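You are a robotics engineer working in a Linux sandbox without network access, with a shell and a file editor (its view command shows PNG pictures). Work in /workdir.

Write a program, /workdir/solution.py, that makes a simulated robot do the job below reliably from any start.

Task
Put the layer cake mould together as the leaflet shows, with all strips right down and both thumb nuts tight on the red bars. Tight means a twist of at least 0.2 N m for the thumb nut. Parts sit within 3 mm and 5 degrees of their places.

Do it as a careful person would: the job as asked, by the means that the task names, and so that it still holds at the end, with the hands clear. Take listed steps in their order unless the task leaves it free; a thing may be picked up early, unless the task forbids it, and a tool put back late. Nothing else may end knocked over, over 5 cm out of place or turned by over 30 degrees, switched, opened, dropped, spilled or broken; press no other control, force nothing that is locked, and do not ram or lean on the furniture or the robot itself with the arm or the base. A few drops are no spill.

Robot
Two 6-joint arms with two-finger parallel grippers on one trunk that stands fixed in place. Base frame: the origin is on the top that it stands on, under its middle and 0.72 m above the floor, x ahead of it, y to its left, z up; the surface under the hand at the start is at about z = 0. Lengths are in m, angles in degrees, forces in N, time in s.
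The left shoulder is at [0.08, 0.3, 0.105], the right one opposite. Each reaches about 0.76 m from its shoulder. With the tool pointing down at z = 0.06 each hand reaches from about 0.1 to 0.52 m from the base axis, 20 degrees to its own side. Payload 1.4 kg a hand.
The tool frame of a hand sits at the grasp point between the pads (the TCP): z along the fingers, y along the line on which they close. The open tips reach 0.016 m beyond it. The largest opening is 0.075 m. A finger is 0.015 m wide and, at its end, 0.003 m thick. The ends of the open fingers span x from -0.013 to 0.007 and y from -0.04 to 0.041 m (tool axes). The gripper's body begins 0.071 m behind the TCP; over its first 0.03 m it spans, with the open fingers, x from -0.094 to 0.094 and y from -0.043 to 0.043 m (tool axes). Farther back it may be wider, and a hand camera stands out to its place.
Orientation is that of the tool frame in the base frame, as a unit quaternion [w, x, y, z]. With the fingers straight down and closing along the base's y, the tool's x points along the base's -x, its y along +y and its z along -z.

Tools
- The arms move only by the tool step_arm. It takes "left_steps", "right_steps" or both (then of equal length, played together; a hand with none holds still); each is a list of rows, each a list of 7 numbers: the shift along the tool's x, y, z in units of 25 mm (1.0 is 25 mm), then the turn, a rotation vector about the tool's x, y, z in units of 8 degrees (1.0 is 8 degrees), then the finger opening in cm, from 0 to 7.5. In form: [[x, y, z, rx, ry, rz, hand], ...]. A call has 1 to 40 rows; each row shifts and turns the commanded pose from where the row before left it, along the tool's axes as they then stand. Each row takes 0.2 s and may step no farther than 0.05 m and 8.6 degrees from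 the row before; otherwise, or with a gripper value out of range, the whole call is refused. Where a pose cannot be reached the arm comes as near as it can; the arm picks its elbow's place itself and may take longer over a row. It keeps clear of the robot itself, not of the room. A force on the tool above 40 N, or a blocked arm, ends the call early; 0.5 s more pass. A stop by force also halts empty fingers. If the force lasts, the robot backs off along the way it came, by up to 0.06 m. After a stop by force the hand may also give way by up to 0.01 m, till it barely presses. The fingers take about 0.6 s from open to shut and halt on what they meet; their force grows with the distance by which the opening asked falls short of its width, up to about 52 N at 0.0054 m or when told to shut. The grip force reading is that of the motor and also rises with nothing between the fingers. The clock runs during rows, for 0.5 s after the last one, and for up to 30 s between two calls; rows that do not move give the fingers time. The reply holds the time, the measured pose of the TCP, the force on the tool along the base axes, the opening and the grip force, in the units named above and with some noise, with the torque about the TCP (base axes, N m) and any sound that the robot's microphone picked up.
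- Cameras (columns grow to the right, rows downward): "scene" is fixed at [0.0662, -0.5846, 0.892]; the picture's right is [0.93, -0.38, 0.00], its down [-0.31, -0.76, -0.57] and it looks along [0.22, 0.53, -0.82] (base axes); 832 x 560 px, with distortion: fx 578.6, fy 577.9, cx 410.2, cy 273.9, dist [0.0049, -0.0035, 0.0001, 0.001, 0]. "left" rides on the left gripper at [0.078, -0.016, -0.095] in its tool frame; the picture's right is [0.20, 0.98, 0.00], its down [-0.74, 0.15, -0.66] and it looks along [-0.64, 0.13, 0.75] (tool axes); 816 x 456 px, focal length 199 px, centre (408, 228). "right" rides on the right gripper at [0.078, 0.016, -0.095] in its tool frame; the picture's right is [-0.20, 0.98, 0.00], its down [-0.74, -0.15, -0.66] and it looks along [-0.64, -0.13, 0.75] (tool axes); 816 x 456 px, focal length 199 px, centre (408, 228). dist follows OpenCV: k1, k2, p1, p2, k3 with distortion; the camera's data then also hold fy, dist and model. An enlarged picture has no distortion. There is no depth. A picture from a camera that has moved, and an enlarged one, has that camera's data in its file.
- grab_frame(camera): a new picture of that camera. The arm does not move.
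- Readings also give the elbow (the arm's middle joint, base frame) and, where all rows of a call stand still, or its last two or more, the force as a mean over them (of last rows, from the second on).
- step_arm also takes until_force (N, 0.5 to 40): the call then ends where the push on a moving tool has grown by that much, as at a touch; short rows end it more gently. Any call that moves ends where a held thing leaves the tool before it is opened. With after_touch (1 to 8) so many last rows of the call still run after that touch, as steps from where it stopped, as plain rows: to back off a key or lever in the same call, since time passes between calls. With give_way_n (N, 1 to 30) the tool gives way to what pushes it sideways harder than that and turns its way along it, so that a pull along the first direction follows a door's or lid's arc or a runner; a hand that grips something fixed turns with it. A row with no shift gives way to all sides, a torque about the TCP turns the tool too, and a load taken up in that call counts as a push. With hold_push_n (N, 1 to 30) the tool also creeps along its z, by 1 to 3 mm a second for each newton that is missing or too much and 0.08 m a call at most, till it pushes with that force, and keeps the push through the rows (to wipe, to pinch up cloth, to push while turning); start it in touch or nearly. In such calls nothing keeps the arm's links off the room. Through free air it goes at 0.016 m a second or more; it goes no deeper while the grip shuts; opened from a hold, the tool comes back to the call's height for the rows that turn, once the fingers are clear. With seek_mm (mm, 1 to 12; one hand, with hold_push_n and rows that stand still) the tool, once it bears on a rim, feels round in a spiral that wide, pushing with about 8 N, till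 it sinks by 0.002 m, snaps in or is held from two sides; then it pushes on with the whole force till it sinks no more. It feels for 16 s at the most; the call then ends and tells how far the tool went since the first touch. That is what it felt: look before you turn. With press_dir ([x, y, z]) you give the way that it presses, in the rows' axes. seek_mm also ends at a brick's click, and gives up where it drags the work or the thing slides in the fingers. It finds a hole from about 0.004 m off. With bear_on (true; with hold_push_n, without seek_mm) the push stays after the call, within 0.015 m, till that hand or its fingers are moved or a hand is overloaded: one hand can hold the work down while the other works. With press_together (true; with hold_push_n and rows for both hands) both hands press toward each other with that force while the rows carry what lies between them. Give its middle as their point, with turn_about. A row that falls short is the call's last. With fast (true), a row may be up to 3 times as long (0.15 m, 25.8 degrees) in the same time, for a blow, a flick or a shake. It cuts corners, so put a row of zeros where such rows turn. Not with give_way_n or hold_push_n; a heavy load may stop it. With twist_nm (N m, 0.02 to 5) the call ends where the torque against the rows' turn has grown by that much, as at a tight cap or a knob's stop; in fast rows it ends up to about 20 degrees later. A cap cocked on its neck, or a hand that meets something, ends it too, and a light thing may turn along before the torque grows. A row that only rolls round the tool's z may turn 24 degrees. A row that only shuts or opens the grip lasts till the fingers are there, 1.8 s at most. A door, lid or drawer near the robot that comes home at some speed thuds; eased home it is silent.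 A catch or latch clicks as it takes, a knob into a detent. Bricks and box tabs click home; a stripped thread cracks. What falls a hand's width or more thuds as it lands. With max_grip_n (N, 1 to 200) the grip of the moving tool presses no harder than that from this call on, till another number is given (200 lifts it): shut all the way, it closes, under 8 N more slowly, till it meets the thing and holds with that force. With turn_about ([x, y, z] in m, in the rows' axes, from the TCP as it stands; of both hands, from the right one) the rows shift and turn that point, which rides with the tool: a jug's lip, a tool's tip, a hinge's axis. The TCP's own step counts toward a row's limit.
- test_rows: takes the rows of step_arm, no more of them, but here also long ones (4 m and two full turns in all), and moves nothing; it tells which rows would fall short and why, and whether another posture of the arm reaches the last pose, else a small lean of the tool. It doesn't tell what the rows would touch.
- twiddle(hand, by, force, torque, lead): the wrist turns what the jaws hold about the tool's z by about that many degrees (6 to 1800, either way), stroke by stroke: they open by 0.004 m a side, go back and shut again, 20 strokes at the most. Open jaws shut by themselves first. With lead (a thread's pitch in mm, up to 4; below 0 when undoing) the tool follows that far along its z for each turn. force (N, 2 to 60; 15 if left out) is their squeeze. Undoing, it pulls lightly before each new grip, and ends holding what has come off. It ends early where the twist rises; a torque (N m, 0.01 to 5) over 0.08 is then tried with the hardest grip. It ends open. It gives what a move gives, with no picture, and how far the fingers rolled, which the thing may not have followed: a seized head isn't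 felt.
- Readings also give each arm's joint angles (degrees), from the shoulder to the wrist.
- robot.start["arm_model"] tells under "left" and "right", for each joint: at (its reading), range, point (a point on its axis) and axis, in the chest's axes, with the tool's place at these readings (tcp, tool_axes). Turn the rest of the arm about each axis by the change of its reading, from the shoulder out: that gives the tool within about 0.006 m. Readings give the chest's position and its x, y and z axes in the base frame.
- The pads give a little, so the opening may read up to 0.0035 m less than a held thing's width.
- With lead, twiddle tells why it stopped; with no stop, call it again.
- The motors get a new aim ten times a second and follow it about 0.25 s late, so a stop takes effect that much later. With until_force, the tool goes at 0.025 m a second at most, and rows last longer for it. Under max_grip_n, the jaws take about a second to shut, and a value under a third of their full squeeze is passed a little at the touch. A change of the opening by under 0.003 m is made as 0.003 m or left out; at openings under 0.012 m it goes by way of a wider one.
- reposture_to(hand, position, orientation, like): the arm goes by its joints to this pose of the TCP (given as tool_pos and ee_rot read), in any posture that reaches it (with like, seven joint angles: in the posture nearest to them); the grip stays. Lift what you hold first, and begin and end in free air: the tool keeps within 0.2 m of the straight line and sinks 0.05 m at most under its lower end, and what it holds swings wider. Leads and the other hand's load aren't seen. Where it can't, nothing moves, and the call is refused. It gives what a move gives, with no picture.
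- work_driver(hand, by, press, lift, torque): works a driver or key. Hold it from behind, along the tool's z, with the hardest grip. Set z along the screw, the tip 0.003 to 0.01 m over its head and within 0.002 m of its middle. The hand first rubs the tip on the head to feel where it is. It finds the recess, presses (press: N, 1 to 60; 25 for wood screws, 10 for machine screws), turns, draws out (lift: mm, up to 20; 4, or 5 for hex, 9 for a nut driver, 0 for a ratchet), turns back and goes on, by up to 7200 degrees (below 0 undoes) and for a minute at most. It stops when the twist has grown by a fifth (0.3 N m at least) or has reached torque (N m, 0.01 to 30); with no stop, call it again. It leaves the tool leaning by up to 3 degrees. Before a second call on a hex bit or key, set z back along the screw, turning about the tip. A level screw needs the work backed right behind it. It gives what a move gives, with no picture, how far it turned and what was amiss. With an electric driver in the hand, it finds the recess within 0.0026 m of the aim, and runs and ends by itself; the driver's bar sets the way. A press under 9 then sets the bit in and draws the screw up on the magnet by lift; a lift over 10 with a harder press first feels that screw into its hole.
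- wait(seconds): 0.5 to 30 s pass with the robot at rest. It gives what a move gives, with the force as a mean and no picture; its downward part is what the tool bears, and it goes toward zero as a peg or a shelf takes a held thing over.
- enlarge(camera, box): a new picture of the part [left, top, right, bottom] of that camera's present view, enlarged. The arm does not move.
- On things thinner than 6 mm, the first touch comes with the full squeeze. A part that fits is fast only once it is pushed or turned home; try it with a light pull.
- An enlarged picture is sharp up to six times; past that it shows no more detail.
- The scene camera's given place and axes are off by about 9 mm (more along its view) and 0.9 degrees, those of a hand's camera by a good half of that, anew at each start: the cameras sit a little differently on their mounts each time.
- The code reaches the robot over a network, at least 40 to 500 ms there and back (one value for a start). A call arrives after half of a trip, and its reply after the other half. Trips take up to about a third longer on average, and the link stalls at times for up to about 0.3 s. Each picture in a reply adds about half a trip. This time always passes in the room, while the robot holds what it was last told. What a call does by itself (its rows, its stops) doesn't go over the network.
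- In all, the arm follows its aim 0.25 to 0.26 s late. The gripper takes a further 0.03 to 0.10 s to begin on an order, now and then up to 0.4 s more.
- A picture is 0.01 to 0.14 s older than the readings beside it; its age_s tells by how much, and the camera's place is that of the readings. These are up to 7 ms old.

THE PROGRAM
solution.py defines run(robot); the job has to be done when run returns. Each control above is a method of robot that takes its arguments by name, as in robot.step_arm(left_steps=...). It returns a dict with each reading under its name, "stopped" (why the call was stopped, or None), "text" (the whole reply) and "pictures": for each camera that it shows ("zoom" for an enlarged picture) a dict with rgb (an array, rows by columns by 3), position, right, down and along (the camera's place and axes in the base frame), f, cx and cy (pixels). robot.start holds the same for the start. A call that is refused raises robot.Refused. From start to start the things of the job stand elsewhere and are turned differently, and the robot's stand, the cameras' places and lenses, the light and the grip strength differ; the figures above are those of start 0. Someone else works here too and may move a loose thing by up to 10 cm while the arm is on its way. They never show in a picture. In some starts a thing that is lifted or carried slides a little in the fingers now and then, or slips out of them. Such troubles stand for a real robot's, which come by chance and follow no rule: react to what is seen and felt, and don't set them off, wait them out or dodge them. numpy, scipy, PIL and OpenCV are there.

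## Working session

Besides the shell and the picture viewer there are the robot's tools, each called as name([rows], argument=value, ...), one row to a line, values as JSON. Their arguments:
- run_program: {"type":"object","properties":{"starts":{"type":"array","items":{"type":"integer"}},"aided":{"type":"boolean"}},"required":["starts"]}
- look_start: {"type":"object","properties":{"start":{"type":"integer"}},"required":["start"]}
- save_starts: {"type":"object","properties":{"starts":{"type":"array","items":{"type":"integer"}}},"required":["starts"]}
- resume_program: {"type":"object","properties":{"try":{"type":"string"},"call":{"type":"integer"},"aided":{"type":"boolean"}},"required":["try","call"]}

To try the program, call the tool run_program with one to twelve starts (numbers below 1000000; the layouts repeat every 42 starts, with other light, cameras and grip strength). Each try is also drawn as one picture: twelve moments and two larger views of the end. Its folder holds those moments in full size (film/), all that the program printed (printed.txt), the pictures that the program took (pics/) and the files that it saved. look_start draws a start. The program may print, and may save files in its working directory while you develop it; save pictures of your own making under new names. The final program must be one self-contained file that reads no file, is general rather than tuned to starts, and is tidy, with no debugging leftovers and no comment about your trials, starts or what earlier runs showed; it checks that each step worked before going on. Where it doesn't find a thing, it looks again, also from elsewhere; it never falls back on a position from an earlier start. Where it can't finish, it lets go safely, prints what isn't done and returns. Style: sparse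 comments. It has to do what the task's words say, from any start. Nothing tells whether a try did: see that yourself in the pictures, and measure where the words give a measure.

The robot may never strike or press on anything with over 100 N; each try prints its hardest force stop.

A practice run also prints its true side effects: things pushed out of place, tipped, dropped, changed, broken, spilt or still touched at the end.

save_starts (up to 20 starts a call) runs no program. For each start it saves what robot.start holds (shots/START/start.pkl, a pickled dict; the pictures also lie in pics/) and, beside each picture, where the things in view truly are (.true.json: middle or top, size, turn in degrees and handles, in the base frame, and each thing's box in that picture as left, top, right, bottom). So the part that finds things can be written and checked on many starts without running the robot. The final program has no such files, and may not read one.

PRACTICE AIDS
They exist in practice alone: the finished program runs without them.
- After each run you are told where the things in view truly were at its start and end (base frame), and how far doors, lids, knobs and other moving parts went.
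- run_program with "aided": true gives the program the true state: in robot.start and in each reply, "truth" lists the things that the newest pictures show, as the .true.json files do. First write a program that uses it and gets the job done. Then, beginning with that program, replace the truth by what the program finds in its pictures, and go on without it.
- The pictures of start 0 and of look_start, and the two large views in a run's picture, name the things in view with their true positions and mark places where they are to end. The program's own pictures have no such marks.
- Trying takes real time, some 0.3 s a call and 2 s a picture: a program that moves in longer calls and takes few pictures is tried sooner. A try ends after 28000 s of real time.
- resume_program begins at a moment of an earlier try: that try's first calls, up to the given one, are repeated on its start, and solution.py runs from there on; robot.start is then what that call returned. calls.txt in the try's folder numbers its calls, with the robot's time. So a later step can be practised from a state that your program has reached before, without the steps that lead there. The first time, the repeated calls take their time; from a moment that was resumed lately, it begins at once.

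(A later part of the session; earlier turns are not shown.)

run_program(starts=[1,4], aided=true)

```text
start 1: the program ran to its end; ended at 588 s after 424 calls; force stops 0; side effects: chan long is still touched; picture: runs/030_start1/film.png
truly, at the start (base frame, m): mould base plate middle [0.31, -0.134, 0.039], turned -8.0 degrees; long mould strip middle [0.288, 0.138, 0.031], turned -96.0 degrees; long mould strip middle [0.328, 0.134, 0.031], turned -96.0 degrees; long mould strip middle [0.368, 0.13, 0.031], turned -96.0 degrees; long mould strip middle [0.408, 0.126, 0.031], turned -96.0 degrees; cross mould strip middle [0.198, -0.384, 0.029], turned -113.0 degrees; cross mould strip middle [0.235, -0.4, 0.029], turned -113.0 degrees; cross mould strip middle [0.271, -0.416, 0.029], turned -113.0 degrees; clamp bar middle [0.398, -0.345, 0.008], turned -102.0 degrees; clamp bar middle [0.492, -0.415, 0.008], turned -85.0 degrees; thumb nut middle [0.509, -0.077, 0.008], turned 79.0 degrees; thumb nut middle [0.604, 0.133, 0.008], turned 49.0 degrees; cross strip holder middle [0.235, -0.4, 0.011], turned -113.0 degrees; long strip holder middle [0.348, 0.132, 0.011], turned -96.0 degrees
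truly, at the end (base frame, m): mould base plate middle [0.31, -0.134, 0.039], turned -8.0 degrees; long mould strip middle [0.288, 0.138, 0.031], turned -96.0 degrees; long mould strip middle [0.306, -0.158, 0.039], turned 172.0 degrees; long mould strip middle [0.368, 0.13, 0.031], turned -96.0 degrees; long mould strip middle [0.408, 0.126, 0.031], turned -96.0 degrees; cross mould strip middle [0.198, -0.384, 0.029], turned -113.0 degrees; cross mould strip middle [0.235, -0.4, 0.029], turned -113.0 degrees; cross mould strip middle [0.271, -0.416, 0.029], turned -113.0 degrees; clamp bar middle [0.398, -0.345, 0.008], turned -102.0 degrees; clamp bar middle [0.492, -0.415, 0.008], turned -85.0 degrees; thumb nut middle [0.509, -0.077, 0.008], turned 79.0 degrees; thumb nut middle [0.604, 0.133, 0.008], turned 49.0 degrees; cross strip holder middle [0.235, -0.4, 0.011], turned -113.0 degrees; long strip holder middle [0.348, 0.132, 0.011], turned -96.0 degrees; leaflet middle [0.655, -0.137, 0.133], turned -92.0 degrees
[94] Once more, as the long strip does not go in
[141] Once more, as the long strip does not go in
[189] Once more, as the long strip does not go in
[236] Once more, as the long strip does not go in
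[284] Once more, as the long strip does not go in
[333] Once more, as the long strip does not go in
[380] Once more, as the long strip does not go in
[424] Once more, as the long strip does not go in
", line 64, in g
    r=f(self,*a,**k)
  File "/workdir/dev/core.py", line 1399, in install
    raise Trouble(f"a {part.shape.name} is not in its place")
core.Trouble: a long strip is not in its place

calls 424 pics 135 clock 587.8 real 817 cpu 66

start 4: the program ran to its end; ended at 421 s after 303 calls; force stops 0; side effects: none; picture: runs/030_start4/film.png
truly, at the start (base frame, m): mould base plate middle [0.242, -0.046, 0.039], turned 10.0 degrees; long mould strip middle [0.243, 0.264, 0.031], turned -84.0 degrees; long mould strip middle [0.283, 0.268, 0.031], turned -84.0 degrees; long mould strip middle [0.322, 0.272, 0.031], turned -84.0 degrees; long mould strip middle [0.362, 0.276, 0.031], turned -84.0 degrees; cross mould strip middle [0.237, -0.35, 0.029], turned -78.0 degrees; cross mould strip middle [0.276, -0.341, 0.029], turned -78.0 degrees; cross mould strip middle [0.315, -0.333, 0.029], turned -78.0 degrees; clamp bar middle [0.394, -0.304, 0.008], turned -91.0 degrees; clamp bar middle [0.456, -0.298, 0.008], turned 72.0 degrees; thumb nut middle [0.5, 0.038, 0.008], turned -10.0 degrees; thumb nut middle [0.434, 0.266, 0.008], turned -130.0 degrees; long strip holder middle [0.302, 0.27, 0.011], turned -84.0 degrees; cross strip holder middle [0.276, -0.341, 0.011], turned -78.0 degrees; sieve middle [0.67, -0.49, 0.046], turned -100.0 degrees; leaflet middle [0.664, -0.055, 0.133], turned -93.0 degrees
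truly, at the end (base frame, m): mould base plate middle [0.242, -0.046, 0.039], turned 10.0 degrees; long mould strip middle [0.246, -0.069, 0.031], turned 10.0 degrees; long mould strip middle [0.229, 0.02, 0.031], turned -170.0 degrees; long mould strip middle [0.238, -0.024, 0.031], turned 10.0 degrees; long mould strip middle [0.254, -0.113, 0.031], turned -170.0 degrees; cross mould strip middle [0.296, -0.037, 0.033], turned 100.0 degrees; cross mould strip middle [0.241, -0.046, 0.033], turned 100.0 degrees; cross mould strip middle [0.187, -0.056, 0.033], turned 100.0 degrees; clamp bar middle [0.156, -0.063, 0.055], turned -80.0 degrees; clamp bar middle [0.329, -0.031, 0.055], turned 100.0 degrees; thumb nut middle [0.329, -0.031, 0.078], turned -75.0 degrees; thumb nut middle [0.155, -0.062, 0.078], turned 161.0 degrees; cross strip holder middle [0.276, -0.341, 0.011], turned -78.0 degrees; long strip holder middle [0.302, 0.27, 0.011], turned -84.0 degrees
calls 303 pics 80 clock 420.7 real 561 cpu 67
```

```bash
cd /workdir/runs; for r in 030_start1 030_start4; do echo == $r; grep -E "plan|seen|released|PRINT|TEXT|LATE|NOT|REFIT|TRUTH|UNKNOWN|EXC" $r/log.txt | cut -c1-190; done
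```

```text
== 030_start1
[   7    6.8]   CONFIRM-NOT scene long strip holder blur 5.2 sup 0.36 chi 8 moved [0. 0. 0. 0. 0. 0.] l0.18/185 l0.30/262 l0.15/262 l0.50/262 l0.50/262
[  21   26.4]   CONFIRM-NOT left thumb nut blur 0.3 sup 0.42 chi 1 moved [-0.  0.  0.  0. -0.  0.] t0.42/109
[  37   45.7] plan long strip 1.56 right lean 15 [-31.85   0.    43.43] to base plate [  0.  -22.5   9. ]
[  59   84.1] seen long strip off [ 0.07  0.55  1.34  0.04 -0.3   0.07] F [ 2.4  1.4 12.6] gap 4.1 truth [0.307, -0.156, 0.031] 172.0 0 [0.009, 0.053]
[  64   90.8] seen long strip off [ 0.69  0.41  1.85  0.24 -0.34  0.09] F [-0.9 -0.6  5.3] gap 4.1 truth [0.308, -0.157, 0.031] 172.0 1 [0.009, 0.053]
[  69   97.3] seen long strip off [ 0.61  0.31  1.92  0.26 -0.4  -0.03] F [-1.9  0.1  5.8] gap 4.1 truth [0.308, -0.157, 0.031] 172.0 1 [0.009, 0.053]
[  75  105.5] seen long strip off [ 0.59  0.32  1.97  0.27 -0.46  0.03] F [1.8 1.2 5.8] gap 4.1 truth [0.308, -0.157, 0.031] 172.0 0 [0.009, 0.053]
[  80  111.7] seen long strip off [ 0.59  0.2   1.91  0.05 -0.38 -0.15] F [-0.1  0.   7.1] gap 4.1 truth [0.308, -0.157, 0.031] 172.0 0 [0.009, 0.053]
[  86  120.0] seen long strip off [ 0.12  0.4   1.91  0.17 -0.42 -0.02] F [-0.6 -0.3  4.7] gap 4.1 truth [0.307, -0.157, 0.031] 172.0 0 [0.009, 0.053]
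[  93  130.8] seen long strip off [-2.39 -0.08  4.35  0.5   0.43  0.35] F [ 2.5 -0.6  8.3] gap 4.1 truth [0.305, -0.157, 0.033] 173.0 1 [0.009, 0.057]
[  94  132.8] PRINT Once more, as the long strip does not go in
[  94  132.8] plan long strip 0.17 right lean 14 [-31.86  -0.34  39.26] to base plate [  0.  -22.5   9. ]
[ 105  148.1] seen long strip off [ 0.63  0.33  1.95  0.21 -0.39 -0.04] F [1.8 1.8 7.9] gap 4.1 truth [0.308, -0.157, 0.031] 172.0 0 [0.009, 0.053]
[ 110  154.5] seen long strip off [ 0.69  0.27  1.94  0.03 -0.39 -0.09] F [-1.7 -1.1  5.7] gap 4.1 truth [0.308, -0.157, 0.031] 172.0 0 [0.009, 0.053]
[ 116  162.6] seen long strip off [ 0.25  0.57  1.87 -0.15 -0.41  0.07] F [0.5 0.2 6.7] gap 4.1 truth [0.307, -0.156, 0.031] 172.0 0 [0.009, 0.053]
[ 123  173.2] seen long strip off [-0.25  0.31  1.95  0.27 -0.48  0.22] F [1.2 1.1 5.4] gap 4.1 truth [0.307, -0.157, 0.031] 173.0 0 [0.009, 0.053]
[ 128  179.2] seen long strip off [ 0.58  0.27  1.83  0.21 -0.35 -0.1 ] F [1.2 1.4 6. ] gap 4.1 truth [0.308, -0.157, 0.031] 172.0 0 [0.009, 0.053]
[ 135  190.1] seen long strip off [ 0.73  0.55  1.95  0.24 -0.48  0.21] F [1.9 1.  5.1] gap 4.1 truth [0.308, -0.157, 0.031] 173.0 0 [0.009, 0.053]
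[ 140  196.6] seen long strip off [ 0.46  0.37  1.92  0.3  -0.46 -0.05] F [1.1 0.1 6.9] gap 4.1 truth [0.307, -0.157, 0.031] 172.0 1 [0.009, 0.053]
[ 141  198.7] PRINT Once more, as the long strip does not go in
[ 141  198.7] plan long strip 0.17 right lean 13 [-31.95  -0.4   39.5 ] to base plate [  0.  -22.5   9. ]
[ 152  213.7] seen long strip off [ 0.71  0.57  1.87  0.12 -0.39  0.08] F [ 0.  -0.8  5.7] gap 4.1 truth [0.308, -0.157, 0.031] 172.0 0 [0.009, 0.053]
[ 158  222.2] seen long strip off [ 0.74  0.6   1.95  0.28 -0.43  0.17] F [-0.2  0.   5. ] gap 4.1 truth [0.308, -0.157, 0.031] 172.0 0 [0.009, 0.053]
[ 164  230.4] seen long strip off [ 0.67  0.63  1.96  0.2  -0.41  0.09] F [ 1.5 -2.3  5.6] gap 4.1 truth [0.308, -0.157, 0.031] 172.0 0 [0.009, 0.053]
[ 170  238.4] seen long strip off [ 0.12  0.03  1.92  0.27 -0.39  0.04] F [1.4 0.8 7. ] gap 4.1 truth [0.307, -0.157, 0.031] 172.0 0 [0.009, 0.053]
[ 176  246.4] seen long strip off [ 0.35  0.5   1.94  0.25 -0.44  0.04] F [-0.7 -0.7  5.3] gap 4.1 truth [0.307, -0.157, 0.031] 172.0 0 [0.009, 0.053]
[ 182  254.5] seen long strip off [ 0.21  0.47  1.9   0.19 -0.46  0.1 ] F [1.2 0.7 7.6] gap 4.1 truth [0.307, -0.157, 0.031] 172.0 0 [0.009, 0.053]
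[ 188  262.9] seen long strip off [ 0.09  0.32  1.96  0.27 -0.46  0.2 ] F [0. 2. 6.] gap 4.1 truth [0.307, -0.157, 0.031] 173.0 0 [0.009, 0.053]
[ 189  265.0] PRINT Once more, as the long strip does not go in
[ 189  265.0] plan long strip 0.17 right lean 13 [-31.96  -0.43  39.47] to base plate [  0.  -22.5   9. ]
[ 200  279.9] seen long strip off [ 0.47  0.62  2.43  0.26 -0.61  0.17] F [0.6 0.4 6.8] gap 4.1 truth [0.308, -0.157, 0.032] 172.0 1 [0.009, 0.055]
[ 205  285.8] seen long strip off [ 0.74  0.22  2.03  0.24 -0.35  0.09] F [-0.6  0.4  3. ] gap 4.1 truth [0.308, -0.157, 0.031] 172.0 1 [0.009, 0.053]
[ 211  294.1] seen long strip off [ 0.5   0.54  1.93  0.11 -0.38  0.04] F [2.2 1.1 6. ] gap 4.1 truth [0.308, -0.157, 0.031] 172.0 0 [0.009, 0.053]
[ 217  302.4] seen long strip off [ 0.19  0.44  1.89  0.2  -0.34 -0.02] F [1.4 0.6 7.1] gap 4.1 truth [0.307, -0.157, 0.031] 172.0 0 [0.009, 0.053]
[ 222  308.8] seen long strip off [ 0.35  0.6   1.85  0.22 -0.39  0.08] F [-0.6  0.   5.6] gap 4.1 truth [0.307, -0.157, 0.031] 172.0 0 [0.009, 0.053]
[ 228  317.1] seen long strip off [ 0.35  0.32  1.96  0.29 -0.48 -0.  ] F [2.3 0.9 7.1] gap 4.1 truth [0.307, -0.157, 0.031] 172.0 1 [0.009, 0.053]
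[ 235  327.8] seen long strip off [ 0.73  0.25  2.99  0.46 -0.97 -0.07] F [ 1.  -0.2  5.6] gap 4.1 truth [0.308, -0.157, 0.032] 172.0 1 [0.009, 0.056]
[ 236  329.9] PRINT Once more, as the long strip does not go in
[ 236  329.9] plan long strip 0.16 right lean 11 [-31.93  -0.4   39.78] to base plate [  0.  -22.5   9. ]
[ 247  345.0] seen long strip off [ 0.67  0.28  1.69  0.   -0.26 -0.05] F [1.9 1.3 6.1] gap 4.1 truth [0.308, -0.157, 0.031] 172.0 0 [0.009, 0.053]
[ 253  353.5] seen long strip off [ 0.5   0.42  1.81  0.19 -0.34 -0.  ] F [-0.9  1.   5.5] gap 4.1 truth [0.308, -0.157, 0.031] 172.0 0 [0.009, 0.053]
[ 259  361.9] seen long strip off [ 0.24  0.34  1.82  0.06 -0.33 -0.08] F [-0.2 -0.1  6.5] gap 4.1 truth [0.307, -0.157, 0.031] 172.0 0 [0.009, 0.053]
[ 265  370.1] seen long strip off [-0.04  0.35  1.78  0.15 -0.29  0.11] F [0.6 0.6 6.8] gap 4.1 truth [0.307, -0.157, 0.031] 172.0 0 [0.009, 0.053]
[ 270  376.3] seen long strip off [ 0.58  0.61  1.75  0.32 -0.27  0.14] F [ 0.6 -0.5  6.3] gap 4.1 truth [0.308, -0.157, 0.031] 172.0 1 [0.009, 0.053]
[ 276  384.4] seen long strip off [-0.29  0.28  1.72  0.08 -0.29  0.29] F [0.  1.  6.5] gap 4.1 truth [0.307, -0.157, 0.031] 173.0 0 [0.009, 0.053]
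[ 283  394.7] seen long strip off [ 0.29  0.41  1.87  0.32 -0.39  0.03] F [-0.4 -0.1  5.5] gap 4.1 truth [0.307, -0.157, 0.031] 172.0 1 [0.009, 0.053]
[ 284  396.7] PRINT Once more, as the long strip does not go in
[ 284  396.7] plan long strip 0.16 right lean 11 [-31.92  -0.39  39.71] to base plate [  0.  -22.5   9. ]
[ 294  409.3] seen long strip off [ 0.75  0.36  1.76 -0.13 -0.32  0.01] F [1.8 1.7 6.9] gap 4.1 truth [0.308, -0.157, 0.031] 172.0 0 [0.009, 0.053]
[ 301  420.1] seen long strip off [ 0.14  0.19  1.86  0.27 -0.32 -0.15] F [-0.8  1.   5.6] gap 4.1 truth [0.307, -0.157, 0.031] 172.0 1 [0.009, 0.053]
[ 308  430.4] seen long strip off [ 0.33  0.44  1.74  0.06 -0.25 -0.01] F [0.9 0.5 5.1] gap 4.1 truth [0.307, -0.157, 0.031] 172.0 0 [0.009, 0.053]
[ 314  438.8] seen long strip off [-2.36 -0.23  4.93  0.2   0.08  0.12] F [0.4 0.4 7.4] gap 4.1 truth [0.305, -0.157, 0.034] 173.0 1 [0.011, 0.057]
[ 320  447.0] seen long strip off [ 0.52 -0.17  2.29  0.31 -0.57  0.03] F [-1.5 -0.9  5.4] gap 4.1 truth [0.307, -0.157, 0.032] 172.0 1 [0.009, 0.055]
[ 325  452.9] seen long strip off [ 0.64  0.18  2.64  0.08 -0.74 -0.14] F [0.3 1.  6. ] gap 4.1 truth [0.308, -0.157, 0.032] 172.0 1 [0.009, 0.056]
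[ 332  463.5] seen long strip off [-1.29 -1.66  5.37  0.15 -0.15 -0.01] F [ 0.2 -1.4  8.1] gap 4.1 truth [0.306, -0.159, 0.035] 172.0 0 [0.013, 0.057]
[ 333  465.4] PRINT Once more, as the long strip does not go in
[ 333  465.4] plan long strip 0.16 right lean 9 [-31.9   -0.33  40.11] to base plate [  0.  -22.5   9. ]
[ 343  478.0] seen long strip off [ 0.25  0.34  1.5   0.14 -0.22  0.15] F [-1.5 -0.2  4.7] gap 4.1 truth [0.307, -0.157, 0.031] 173.0 0 [0.009, 0.053]
[ 348  484.6] seen long strip off [ 0.9   0.15  2.76  0.21 -0.73 -0.14] F [-0.2  1.   5.2] gap 4.1 truth [0.308, -0.157, 0.033] 172.0 1 [0.009, 0.056]
[ 353  490.5] seen long strip off [-0.23  0.51  1.64  0.05 -0.22  0.12] F [2.3 0.4 6.1] gap 4.1 truth [0.307, -0.157, 0.031] 173.0 0 [0.009, 0.053]
[ 360  501.0] seen long strip off [-0.51  0.3   1.6   0.03 -0.22  0.07] F [0.  0.4 5.2] gap 4.1 truth [0.307, -0.157, 0.031] 172.0 0 [0.009, 0.053]
[ 366  509.4] seen long strip off [ 0.16 -0.11  1.73  0.31 -0.24 -0.05] F [-0.7 -0.2  3.8] gap 4.1 truth [0.307, -0.157, 0.031] 172.0 0 [0.009, 0.053]
[ 372  517.6] seen long strip off [ 0.28  0.43  1.7   0.08 -0.22 -0.06] F [-0.3 -0.2  5.5] gap 4.1 truth [0.307, -0.157, 0.031] 172.0 0 [0.009, 0.053]
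[ 379  528.2] seen long strip off [-0.8  -0.11  1.6   0.09 -0.17  0.11] F [-1.6  0.9  4.9] gap 4.1 truth [0.306, -0.157, 0.031] 173.0 0 [0.009, 0.053]
[ 380  530.4] PRINT Once more, as the long strip does not go in
[ 380  530.4] plan long strip 0.16 right lean 8 [-31.9   -0.32  40.06] to base plate [  0.  -22.5   9. ]
[ 390  543.0] seen long strip off [ 0.4   0.08  1.63  0.11 -0.22 -0.02] F [ 0.1 -0.3  6.2] gap 4.1 truth [0.307, -0.157, 0.031] 172.0 0 [0.009, 0.053]
[ 395  549.3] seen long strip off [ 0.69  0.23  1.56  0.11 -0.18  0.15] F [0.8 1.  5.7] gap 4.1 truth [0.308, -0.157, 0.031] 173.0 0 [0.009, 0.053]
[ 400  555.4] seen long strip off [ 0.61  0.42  1.57 -0.04 -0.15 -0.09] F [1.  0.1 6.4] gap 4.1 truth [0.308, -0.157, 0.031] 172.0 0 [0.009, 0.053]
[ 406  563.5] seen long strip off [-0.87  0.34  1.58  0.16 -0.16  0.03] F [1.9 1.5 7.4] gap 4.1 truth [0.306, -0.157, 0.031] 172.0 0 [0.009, 0.053]
[ 411  569.6] seen long strip off [ 0.66  0.4   1.58  0.35 -0.24  0.1 ] F [ 0.8 -0.2  6. ] gap 4.1 truth [0.308, -0.157, 0.031] 173.0 1 [0.009, 0.053]
[ 417  577.5] seen long strip off [ 0.07  0.31  1.57  0.05 -0.14 -0.04] F [0.8 0.5 5.7] gap 4.1 truth [0.307, -0.157, 0.031] 172.0 0 [0.009, 0.053]
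[ 423  585.8] seen long strip off [-0.85 -0.17  1.65  0.16 -0.25  0.03] F [-0.5 -0.9  6.1] gap 4.1 truth [0.306, -0.157, 0.031] 173.0 0 [0.009, 0.053]
[ 424  587.8] PRINT Once more, as the long strip does not go in
[ 424  587.8] EXCEPTION Traceback (most recent call last):
== 030_start4
[   7    7.2]   CONFIRM-NOT scene long strip holder blur 7.2 sup 0.31 chi 17 moved [ 0.  0.  0. -0.  0. -0.] l0.26/185 l0.24/262 l0.11/262 l0.45/262 l0.39/262
[  37   45.6] plan long strip 0.60 left lean 0 [15.5 -0.  44. ] to base plate [  0.  -67.5   9. ]
[  58   78.5] seen long strip off [ 1.2  -0.18 -1.74 -0.27 -0.2  -0.05] F [ 2.  -6.6  3.7] gap 4.2 truth [0.255, -0.113, 0.031] -170.0 0 [0.009, 0.053]
[  62   83.4] released long strip off [ 1.13  0.02 -1.59  0.09 -0.05 -0.06] F [-1.2  1.1 -2.6] gap 20.0 truth [0.255, -0.113, 0.031] -170.0 0 [0.009, 0.053]
[  62   83.4] plan long strip 0.36 left lean 0 [-15.5   0.   44. ] to base plate [ 0.  67.5  9. ]
[  82  116.1] seen long strip off [-0.16 -0.14 -0.8   0.34 -0.03  0.19] F [ 3.  -1.8  7.2] gap 4.2 truth [0.229, 0.02, 0.032] -169.0 1 [0.009, 0.056]
[  86  120.6] released long strip off [-0.51 -0.1  -1.54  0.26 -0.12  0.14] F [-0.2 -0.1 -2.4] gap 20.0 truth [0.23, 0.02, 0.031] -170.0 0 [0.009, 0.053]
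[  86  120.6] plan long strip 0.35 left lean 0 [15.5 -0.  44. ] to base plate [ 0.  22.5  9. ]
[ 104  145.2] seen long strip off [ 0.23  0.25 -2.27 -0.03 -0.08 -0.09] F [ 3.9 -3.2  7.8] gap 4.2 truth [0.237, -0.024, 0.031] 10.0 0 [0.009, 0.053]
[ 108  149.8] released long strip off [ 0.36  0.31 -2.12 -0.11 -0.43 -0.19] F [ 0.7 -0.2 -2.2] gap 20.0 truth [0.237, -0.024, 0.031] 10.0 0 [0.009, 0.053]
[ 108  149.8] plan long strip 0.35 left lean 0 [15.5 -0.  44. ] to base plate [  0.  -22.5   9. ]
[ 126  173.0] seen long strip off [-0.25  0.1   0.56 -0.24 -0.17  0.11] F [-0.5  0.1  4.2] gap 4.2 truth [0.245, -0.068, 0.032] 10.0 1 [0.009, 0.056]
[ 130  177.9] released long strip off [-0.01  0.36 -1.31  0.5   0.26  0.04] F [ 0.4  1.1 -1.8] gap 20.0 truth [0.245, -0.069, 0.031] 10.0 0 [0.009, 0.053]
[ 130  177.9] plan cross strip 0.56 right lean 5 [-1.63  0.   41.91] to base plate [-56.   0.  13.]
[ 153  212.5] seen cross strip off [-0.09 -0.62 -1.35 -0.18  0.2  -0.04] F [-1.1  2.5  8.7] gap 3.9 truth [0.187, -0.057, 0.033] 100.0 0 [0.013, 0.053]
[ 157  216.9] released cross strip off [-0.16 -0.68 -0.8  -0.34  0.15 -0.  ] F [ 0.2 -0.3 -1.9] gap 20.0 truth [0.187, -0.057, 0.033] 100.0 0 [0.013, 0.053]
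[ 157  216.9] plan cross strip 0.52 right lean 5 [-1.63  0.   41.91] to base plate [ 0.  0. 13.]
[ 179  250.8] seen cross strip off [-0.05  0.26 -1.47 -0.09  0.18 -0.13] F [1.5 4.2 9.4] gap 3.9 truth [0.241, -0.047, 0.033] 100.0 0 [0.013, 0.053]
[ 183  255.2] released cross strip off [-0.01  0.37 -1.01  0.18  0.07 -0.14] F [ 0.  -0.1 -2.7] gap 20.0 truth [0.241, -0.047, 0.033] 100.0 0 [0.013, 0.053]
[ 183  255.2] plan cross strip 0.51 right lean 5 [-1.63  0.   41.91] to base plate [56.  0. 13.]
[ 203  283.2] seen cross strip off [-0.38  0.8  -1.6  -0.29  0.17  0.23] F [2.1 3.1 4.4] gap 3.9 truth [0.296, -0.037, 0.033] 101.0 0 [0.013, 0.053]
[ 207  287.9] released cross strip off [-0.24  0.51 -1.08 -0.47  0.1   0.25] F [-1.  -0.9 -2.7] gap 20.0 truth [0.296, -0.037, 0.033] 101.0 0 [0.013, 0.053]
[ 207  287.9] plan clamp bar 0.98 right lean 5 [ 8.37 -0.   19.91] to base plate [88.  0. 47.]
[ 226  314.4] seen clamp bar off [-0.82 -0.25 -0.22 -0.52  0.31 -0.15] F [3.9 5.5 9.3] gap 21.1 truth [0.329, -0.032, 0.055] 100.0 0 [0.047, 0.063]
[ 230  318.8] released clamp bar off [-0.96 -0.3   0.05 -0.85  0.42 -0.1 ] F [-1.1 -1.9 -3.5] gap 38.0 truth [0.329, -0.031, 0.055] 100.0 0 [0.047, 0.063]
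[ 230  318.8] plan clamp bar 0.87 right lean 0 [ 9.5 -0.  20. ] to base plate [-88.   0.  47.]
[ 251  347.5] seen clamp bar off [-1.03  0.2  -0.24 -0.44  0.34 -0.3 ] F [0.5 3.4 9.7] gap 21.1 truth [0.156, -0.063, 0.055] -80.0 0 [0.047, 0.063]
[ 255  352.0] released clamp bar off [-0.97  0.07  0.06 -0.6   0.43 -0.18] F [-0.4 -0.3 -3.6] gap 38.0 truth [0.156, -0.063, 0.055] -80.0 0 [0.047, 0.063]
[ 255  352.0] plan thumb nut 2.03 left lean 20 [-2.46  4.26 19.04] to base plate [88.  0. 63.]
[ 276  385.8] seen thumb nut off [ 0.82 -0.43  6.14 -0.6  -0.65  0.04] F [ 5.  -4.2  5.8] gap 28.9 truth [0.329, -0.031, 0.078] -75.0 0 [0.07, 0.086]
[ 280  390.1] released thumb nut off [ 0.63 -0.5   6.18 -1.46 -0.58 -0.04] F [-1.6  1.4 -2.5] gap 43.9 truth [0.329, -0.031, 0.078] -75.0 0 [0.07, 0.086]
[ 280  390.1] plan thumb nut 0.86 left lean 5 [ 0.61  0.16 19.99] to base plate [-88.   0.  63.]
[ 299  416.1] seen thumb nut off [ 0.2   0.14  6.53 -0.1  -0.23  0.09] F [ 2.  -3.2  8.5] gap 28.9 truth [0.155, -0.062, 0.078] 161.0 0 [0.07, 0.086]
[ 303  420.7] released thumb nut off [ 0.29 -0.06  6.77  0.14 -0.68  0.16] F [-0.6  1.4 -2.7] gap 43.9 truth [0.155, -0.062, 0.078] 161.0 0 [0.07, 0.086]
```

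```bash
cd /workdir/runs; sed -n '/plan long/,/seen long/p' 030_start1/log.txt | head -48 | cut -c1-190; ls 030_start1/*.pkl | head -3; ls 030_start1/pics | head -60 | grep png | tr '\n' ' '
```

```text
[  37   45.7] plan long strip 1.56 right lean 15 [-31.85   0.    43.43] to base plate [  0.  -22.5   9. ]
[  38   53.6]   swing right [ 54.92  39.34  50.    78.    73.7  -42.41] miss [-0.26  0.34 -0.69  1.51 -0.11 -0.21] sag [0. 0. 0. 0. 0. 0.]
[  39   54.6]   follow right miss [ 0.01  0.23 -0.53  0.57  0.1   0.18] [-0.39 -0.49  0.61  0.11 -0.26 -0.25] F [-1.6 -1.9 -1.3] gap 75.0
[  40   54.6]   confirm right long strip holder blur 1.6 sup 0.77 chi 6 moved [ 0.04 -0.14 -0.01  0.01 -0.01 -0.09] l0.56/169 l0.71/208 l0.79/147 l0.85/233 l0.70/233
[  41   56.5]   follow right miss [ 0.   -0.7   1.27 -0.89 -0.01  0.1 ] [-0.41 -0.43 -0.21 -0.21  0.23 -0.  ] F [-4.2 -6.3 -3. ] gap 20.2
[  42   57.4]   swing right [ 57.15  39.48  50.    68.64  82.91 -24.81] miss [ 0.06  0.16 -0.94  0.4   0.01  0.09] sag [0. 0. 0. 0. 0. 0.]
[  43   58.4]   follow right miss [-0.02 -0.04  0.18 -0.18 -0.1  -0.31] [ 0.05  0.21 -0.49  0.06  0.08  0.29] F [ -7.2 -12.   -4.7] gap 20.2
[  44   60.2]   follow right miss [-0.09  0.98 -0.11 -0.17  0.07  0.19] [-1.75  1.13 -7.09  0.22 -0.65 -0.37] F [2.1 1.2 2.5] gap 20.2
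[  45   60.2]   confirm right long strip holder blur 1.1 sup 0.72 chi 12 moved [ 0.5   0.62  0.    0.01 -0.    0.18] l0.82/129 l0.61/197 l0.74/141 l0.76/225 l0.73/188
[  45   60.2]   settle right [-0.77 -0.71 -7.72  0.23 -0.66 -0.12]
[  46   62.8]   follow right miss [ 0.03 -0.32  0.17 -0.38 -0.06  0.16] [ 1.71  0.    1.46 -0.17  0.5  -0.05] F [ 0.  -1.6  0.4] gap 20.2
[  47   64.0]   grip right 0 gap 4.1 52.0
[  48   65.5]   follow right miss [ 0.03 -0.38 -0.11 -0.01 -0.13 -0.03] [ 1.82 -0.23  3.17 -0.1   0.5   0.12] F [-5.  -6.6 -2.7] gap 4.1
[  49   69.5]   follow right miss [ 0.02 -0.83 -1.12 -0.22 -0.21  0.2 ] [ 7.12  1.48  9.52 -1.26  1.65  0.43] F [-0.8  1.  -2.5] gap 4.1
[  50   70.9]   swing right [ 35.22  -5.75 101.49  71.61  99.8   42.66] miss [ 0.05 -0.1  -0.2   0.47 -0.06 -0.04] sag [0. 0. 0. 0. 0. 0.]
[  51   71.8]   follow right miss [-0.03  0.15 -0.24 -0.12 -0.07 -0.14] [ 1.15 -1.    0.23  0.18  0.1   0.08] F [-0.6  0.2 -1.9] gap 4.1
[  52   71.8]   confirm right long strip blur 4.3 sup 0.69 chi 1 moved [-0.25 -0.03  0.54 -0.11 -0.15 -0.07] l0.69/126
[  52   71.8]   confirm right base plate blur 2.2 sup 0.85 chi 3 moved [ 0.25 -0.29 -0.    0.02  0.   -0.05] b0.85/892
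[  52   71.8]   held [-21.08   0.07 -47.36 -22.62  -0.28 178.5 ]
[  53   75.2]   follow right miss [-0.18 -0.41  0.22 -0.49  0.29 -0.15] [ 2.12  0.51  0.28  0.19  0.69 -0.12] F [1.9 0.4 1.4] gap 4.1
[  55   79.9]   settle right [ 0.55 -0.08  0.04 -0.13 -0.05  0.17]
[  56   79.9]   confirm right long strip blur 3.0 sup 0.82 chi 0 moved [-0.11  0.04  0.46 -0.05 -0.08  0.01] l0.82/126
[  56   79.9]   confirm right base plate blur 3.1 sup 0.85 chi 0 moved [-0.07 -0.08  0.    0.   -0.    0.04] b0.85/696
[  56   79.9]   held [-21.09   0.03 -46.9  -22.5   -0.36 178.53]
[  57   82.7]   follow right miss [ 0.05  0.22  0.4  -0.51  0.07 -0.12] [-0.81  0.27 -2.41 -0.11 -0.03  0.18] F [1.1 1.4 5.5] gap 4.1
[  57   82.7] lowered long strip off [ 0.2   0.26  0.58  0.16 -0.04 -0.15] F [1.1 1.4 5.5] gap 4.1
[  58   84.1]   follow right miss [-0.06  0.83  1.42 -1.99  0.    0.01] [-2.29  0.53 -8.94 -0.19 -0.2  -0.03] F [ 2.4  1.4 12.6] gap 4.1
[  58   84.1] lowered long strip off [ 0.1   0.68  0.35  0.18 -0.2   0.07] F [ 2.4  1.4 12.6] gap 4.1
[  59   84.1]   confirm right long strip blur 3.2 sup 0.82 chi 0 moved [ 0.   -0.01  0.38 -0.12 -0.09 -0.01] l0.82/91
[  59   84.1]   confirm right base plate blur 2.5 sup 0.83 chi 5 moved [ 0.21  0.07 -0.01  0.01 -0.   -0.  ] b0.83/677
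[  59   84.1]   held [-21.21   0.04 -46.52 -22.34  -0.56 178.55]
[  59   84.1] seen long strip off [ 0.07  0.55  1.34  0.04 -0.3   0.07] F [ 2.4  1.4 12.6] gap 4.1 truth [0.307, -0.156, 0.031] 172.0 0 [0.009, 0.053]
[  94  132.8] plan long strip 0.17 right lean 14 [-31.86  -0.34  39.26] to base plate [  0.  -22.5   9. ]
[  95  134.5]   follow right miss [ 0.08  0.4  -0.42  0.19 -0.03  0.  ] [ 0.56 -1.06  0.14 -0.07 -0.15  0.1 ] F [-1.7 -1.8 -2.5] gap 4.1
[  96  135.3]   swing right [ 34.71  -6.1  105.29  68.17  99.16  42.21] miss [ 0.18 -0.2  -0.12 -0.03  0.17  0.11] sag [0. 0. 0. 0. 0. 0.]
[  97  136.2]   follow right miss [-0.01  0.01  0.01 -0.02  0.07  0.01] [ 0.13  0.15 -0.16 -0.06  0.03 -0.01] F [ 1.4  0.6 -2.3] gap 4.1
[  98  136.2]   confirm right long strip blur 3.4 sup 0.80 chi 1 moved [-0.09  0.07 -0.37  0.09  0.21  0.02] l0.80/126
[  98  136.2]   confirm right base plate blur 1.8 sup 0.84 chi 1 moved [ 0.16 -0.22  0.    0.    0.   -0.06] b0.84/877
[  98  136.2]   held [ -21.13   -0.16  -46.2    22.49    0.4  -178.54]
[  99  139.6]   follow right miss [-0.36 -0.4  -0.08 -0.11 -0.39 -0.4 ] [ 1.64 -0.21  1.68  0.6   0.17 -0.04] F [0.5 0.  1.9] gap 4.1
[ 101  144.3]   settle right [-0.53  0.4  -0.08  0.02  0.11  0.28]
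[ 102  144.3]   confirm right long strip blur 2.7 sup 0.85 chi 0 moved [ 0.13 -0.01  0.1  -0.06 -0.12 -0.01] l0.85/126
[ 102  144.3]   confirm right base plate blur 2.8 sup 0.84 chi 2 moved [ 0.43 -0.35  0.   -0.   -0.   -0.11] b0.84/694
[ 102  144.3]   held [ -21.28   -0.15  -46.13   22.3     0.49 -178.56]
[ 103  147.1]   follow right miss [ 0.14  0.5   0.41 -0.57  0.01 -0.03] [-1.51 -0.13 -3.47 -0.2  -0.24  0.22] F [-2.3  0.7  6.1] gap 4.1
[ 103  147.1] lowered long strip off [ 0.89 -0.17  1.91  0.25 -0.25 -0.18] F [-2.3  0.7  6.1] gap 4.1
[ 104  148.1]   follow right miss [ 0.07  0.52  0.34 -0.47  0.02 -0.01] [-1.26  0.11 -3.32 -0.25 -0.27  0.14] F [1.8 1.8 7.9] gap 4.1
[ 104  148.1] lowered long strip off [ 0.6   0.23  1.69  0.28 -0.27 -0.08] F [1.8 1.8 7.9] gap 4.1
030_start1/state0037.pkl
030_start1/state0094.pkl
030_start1/state0141.pkl
000_left.png 000_right.png 000_scene.png 008_scene.png 009_left.png 010_zoom.png 014_left.png 017_left.png 021_left.png 025_left.png 026_right.png 027_zoom.png 033_right.png 037_right.png 041_right.png 044_right.png 048_right.png 054_right.png 063_right.png 068_right.png 072_right.png 074_right.png 078_right.png 080_right.png 084_right.png 088_right.png 091_right.png 094_right.png 097_right.png 101_right.png 
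```

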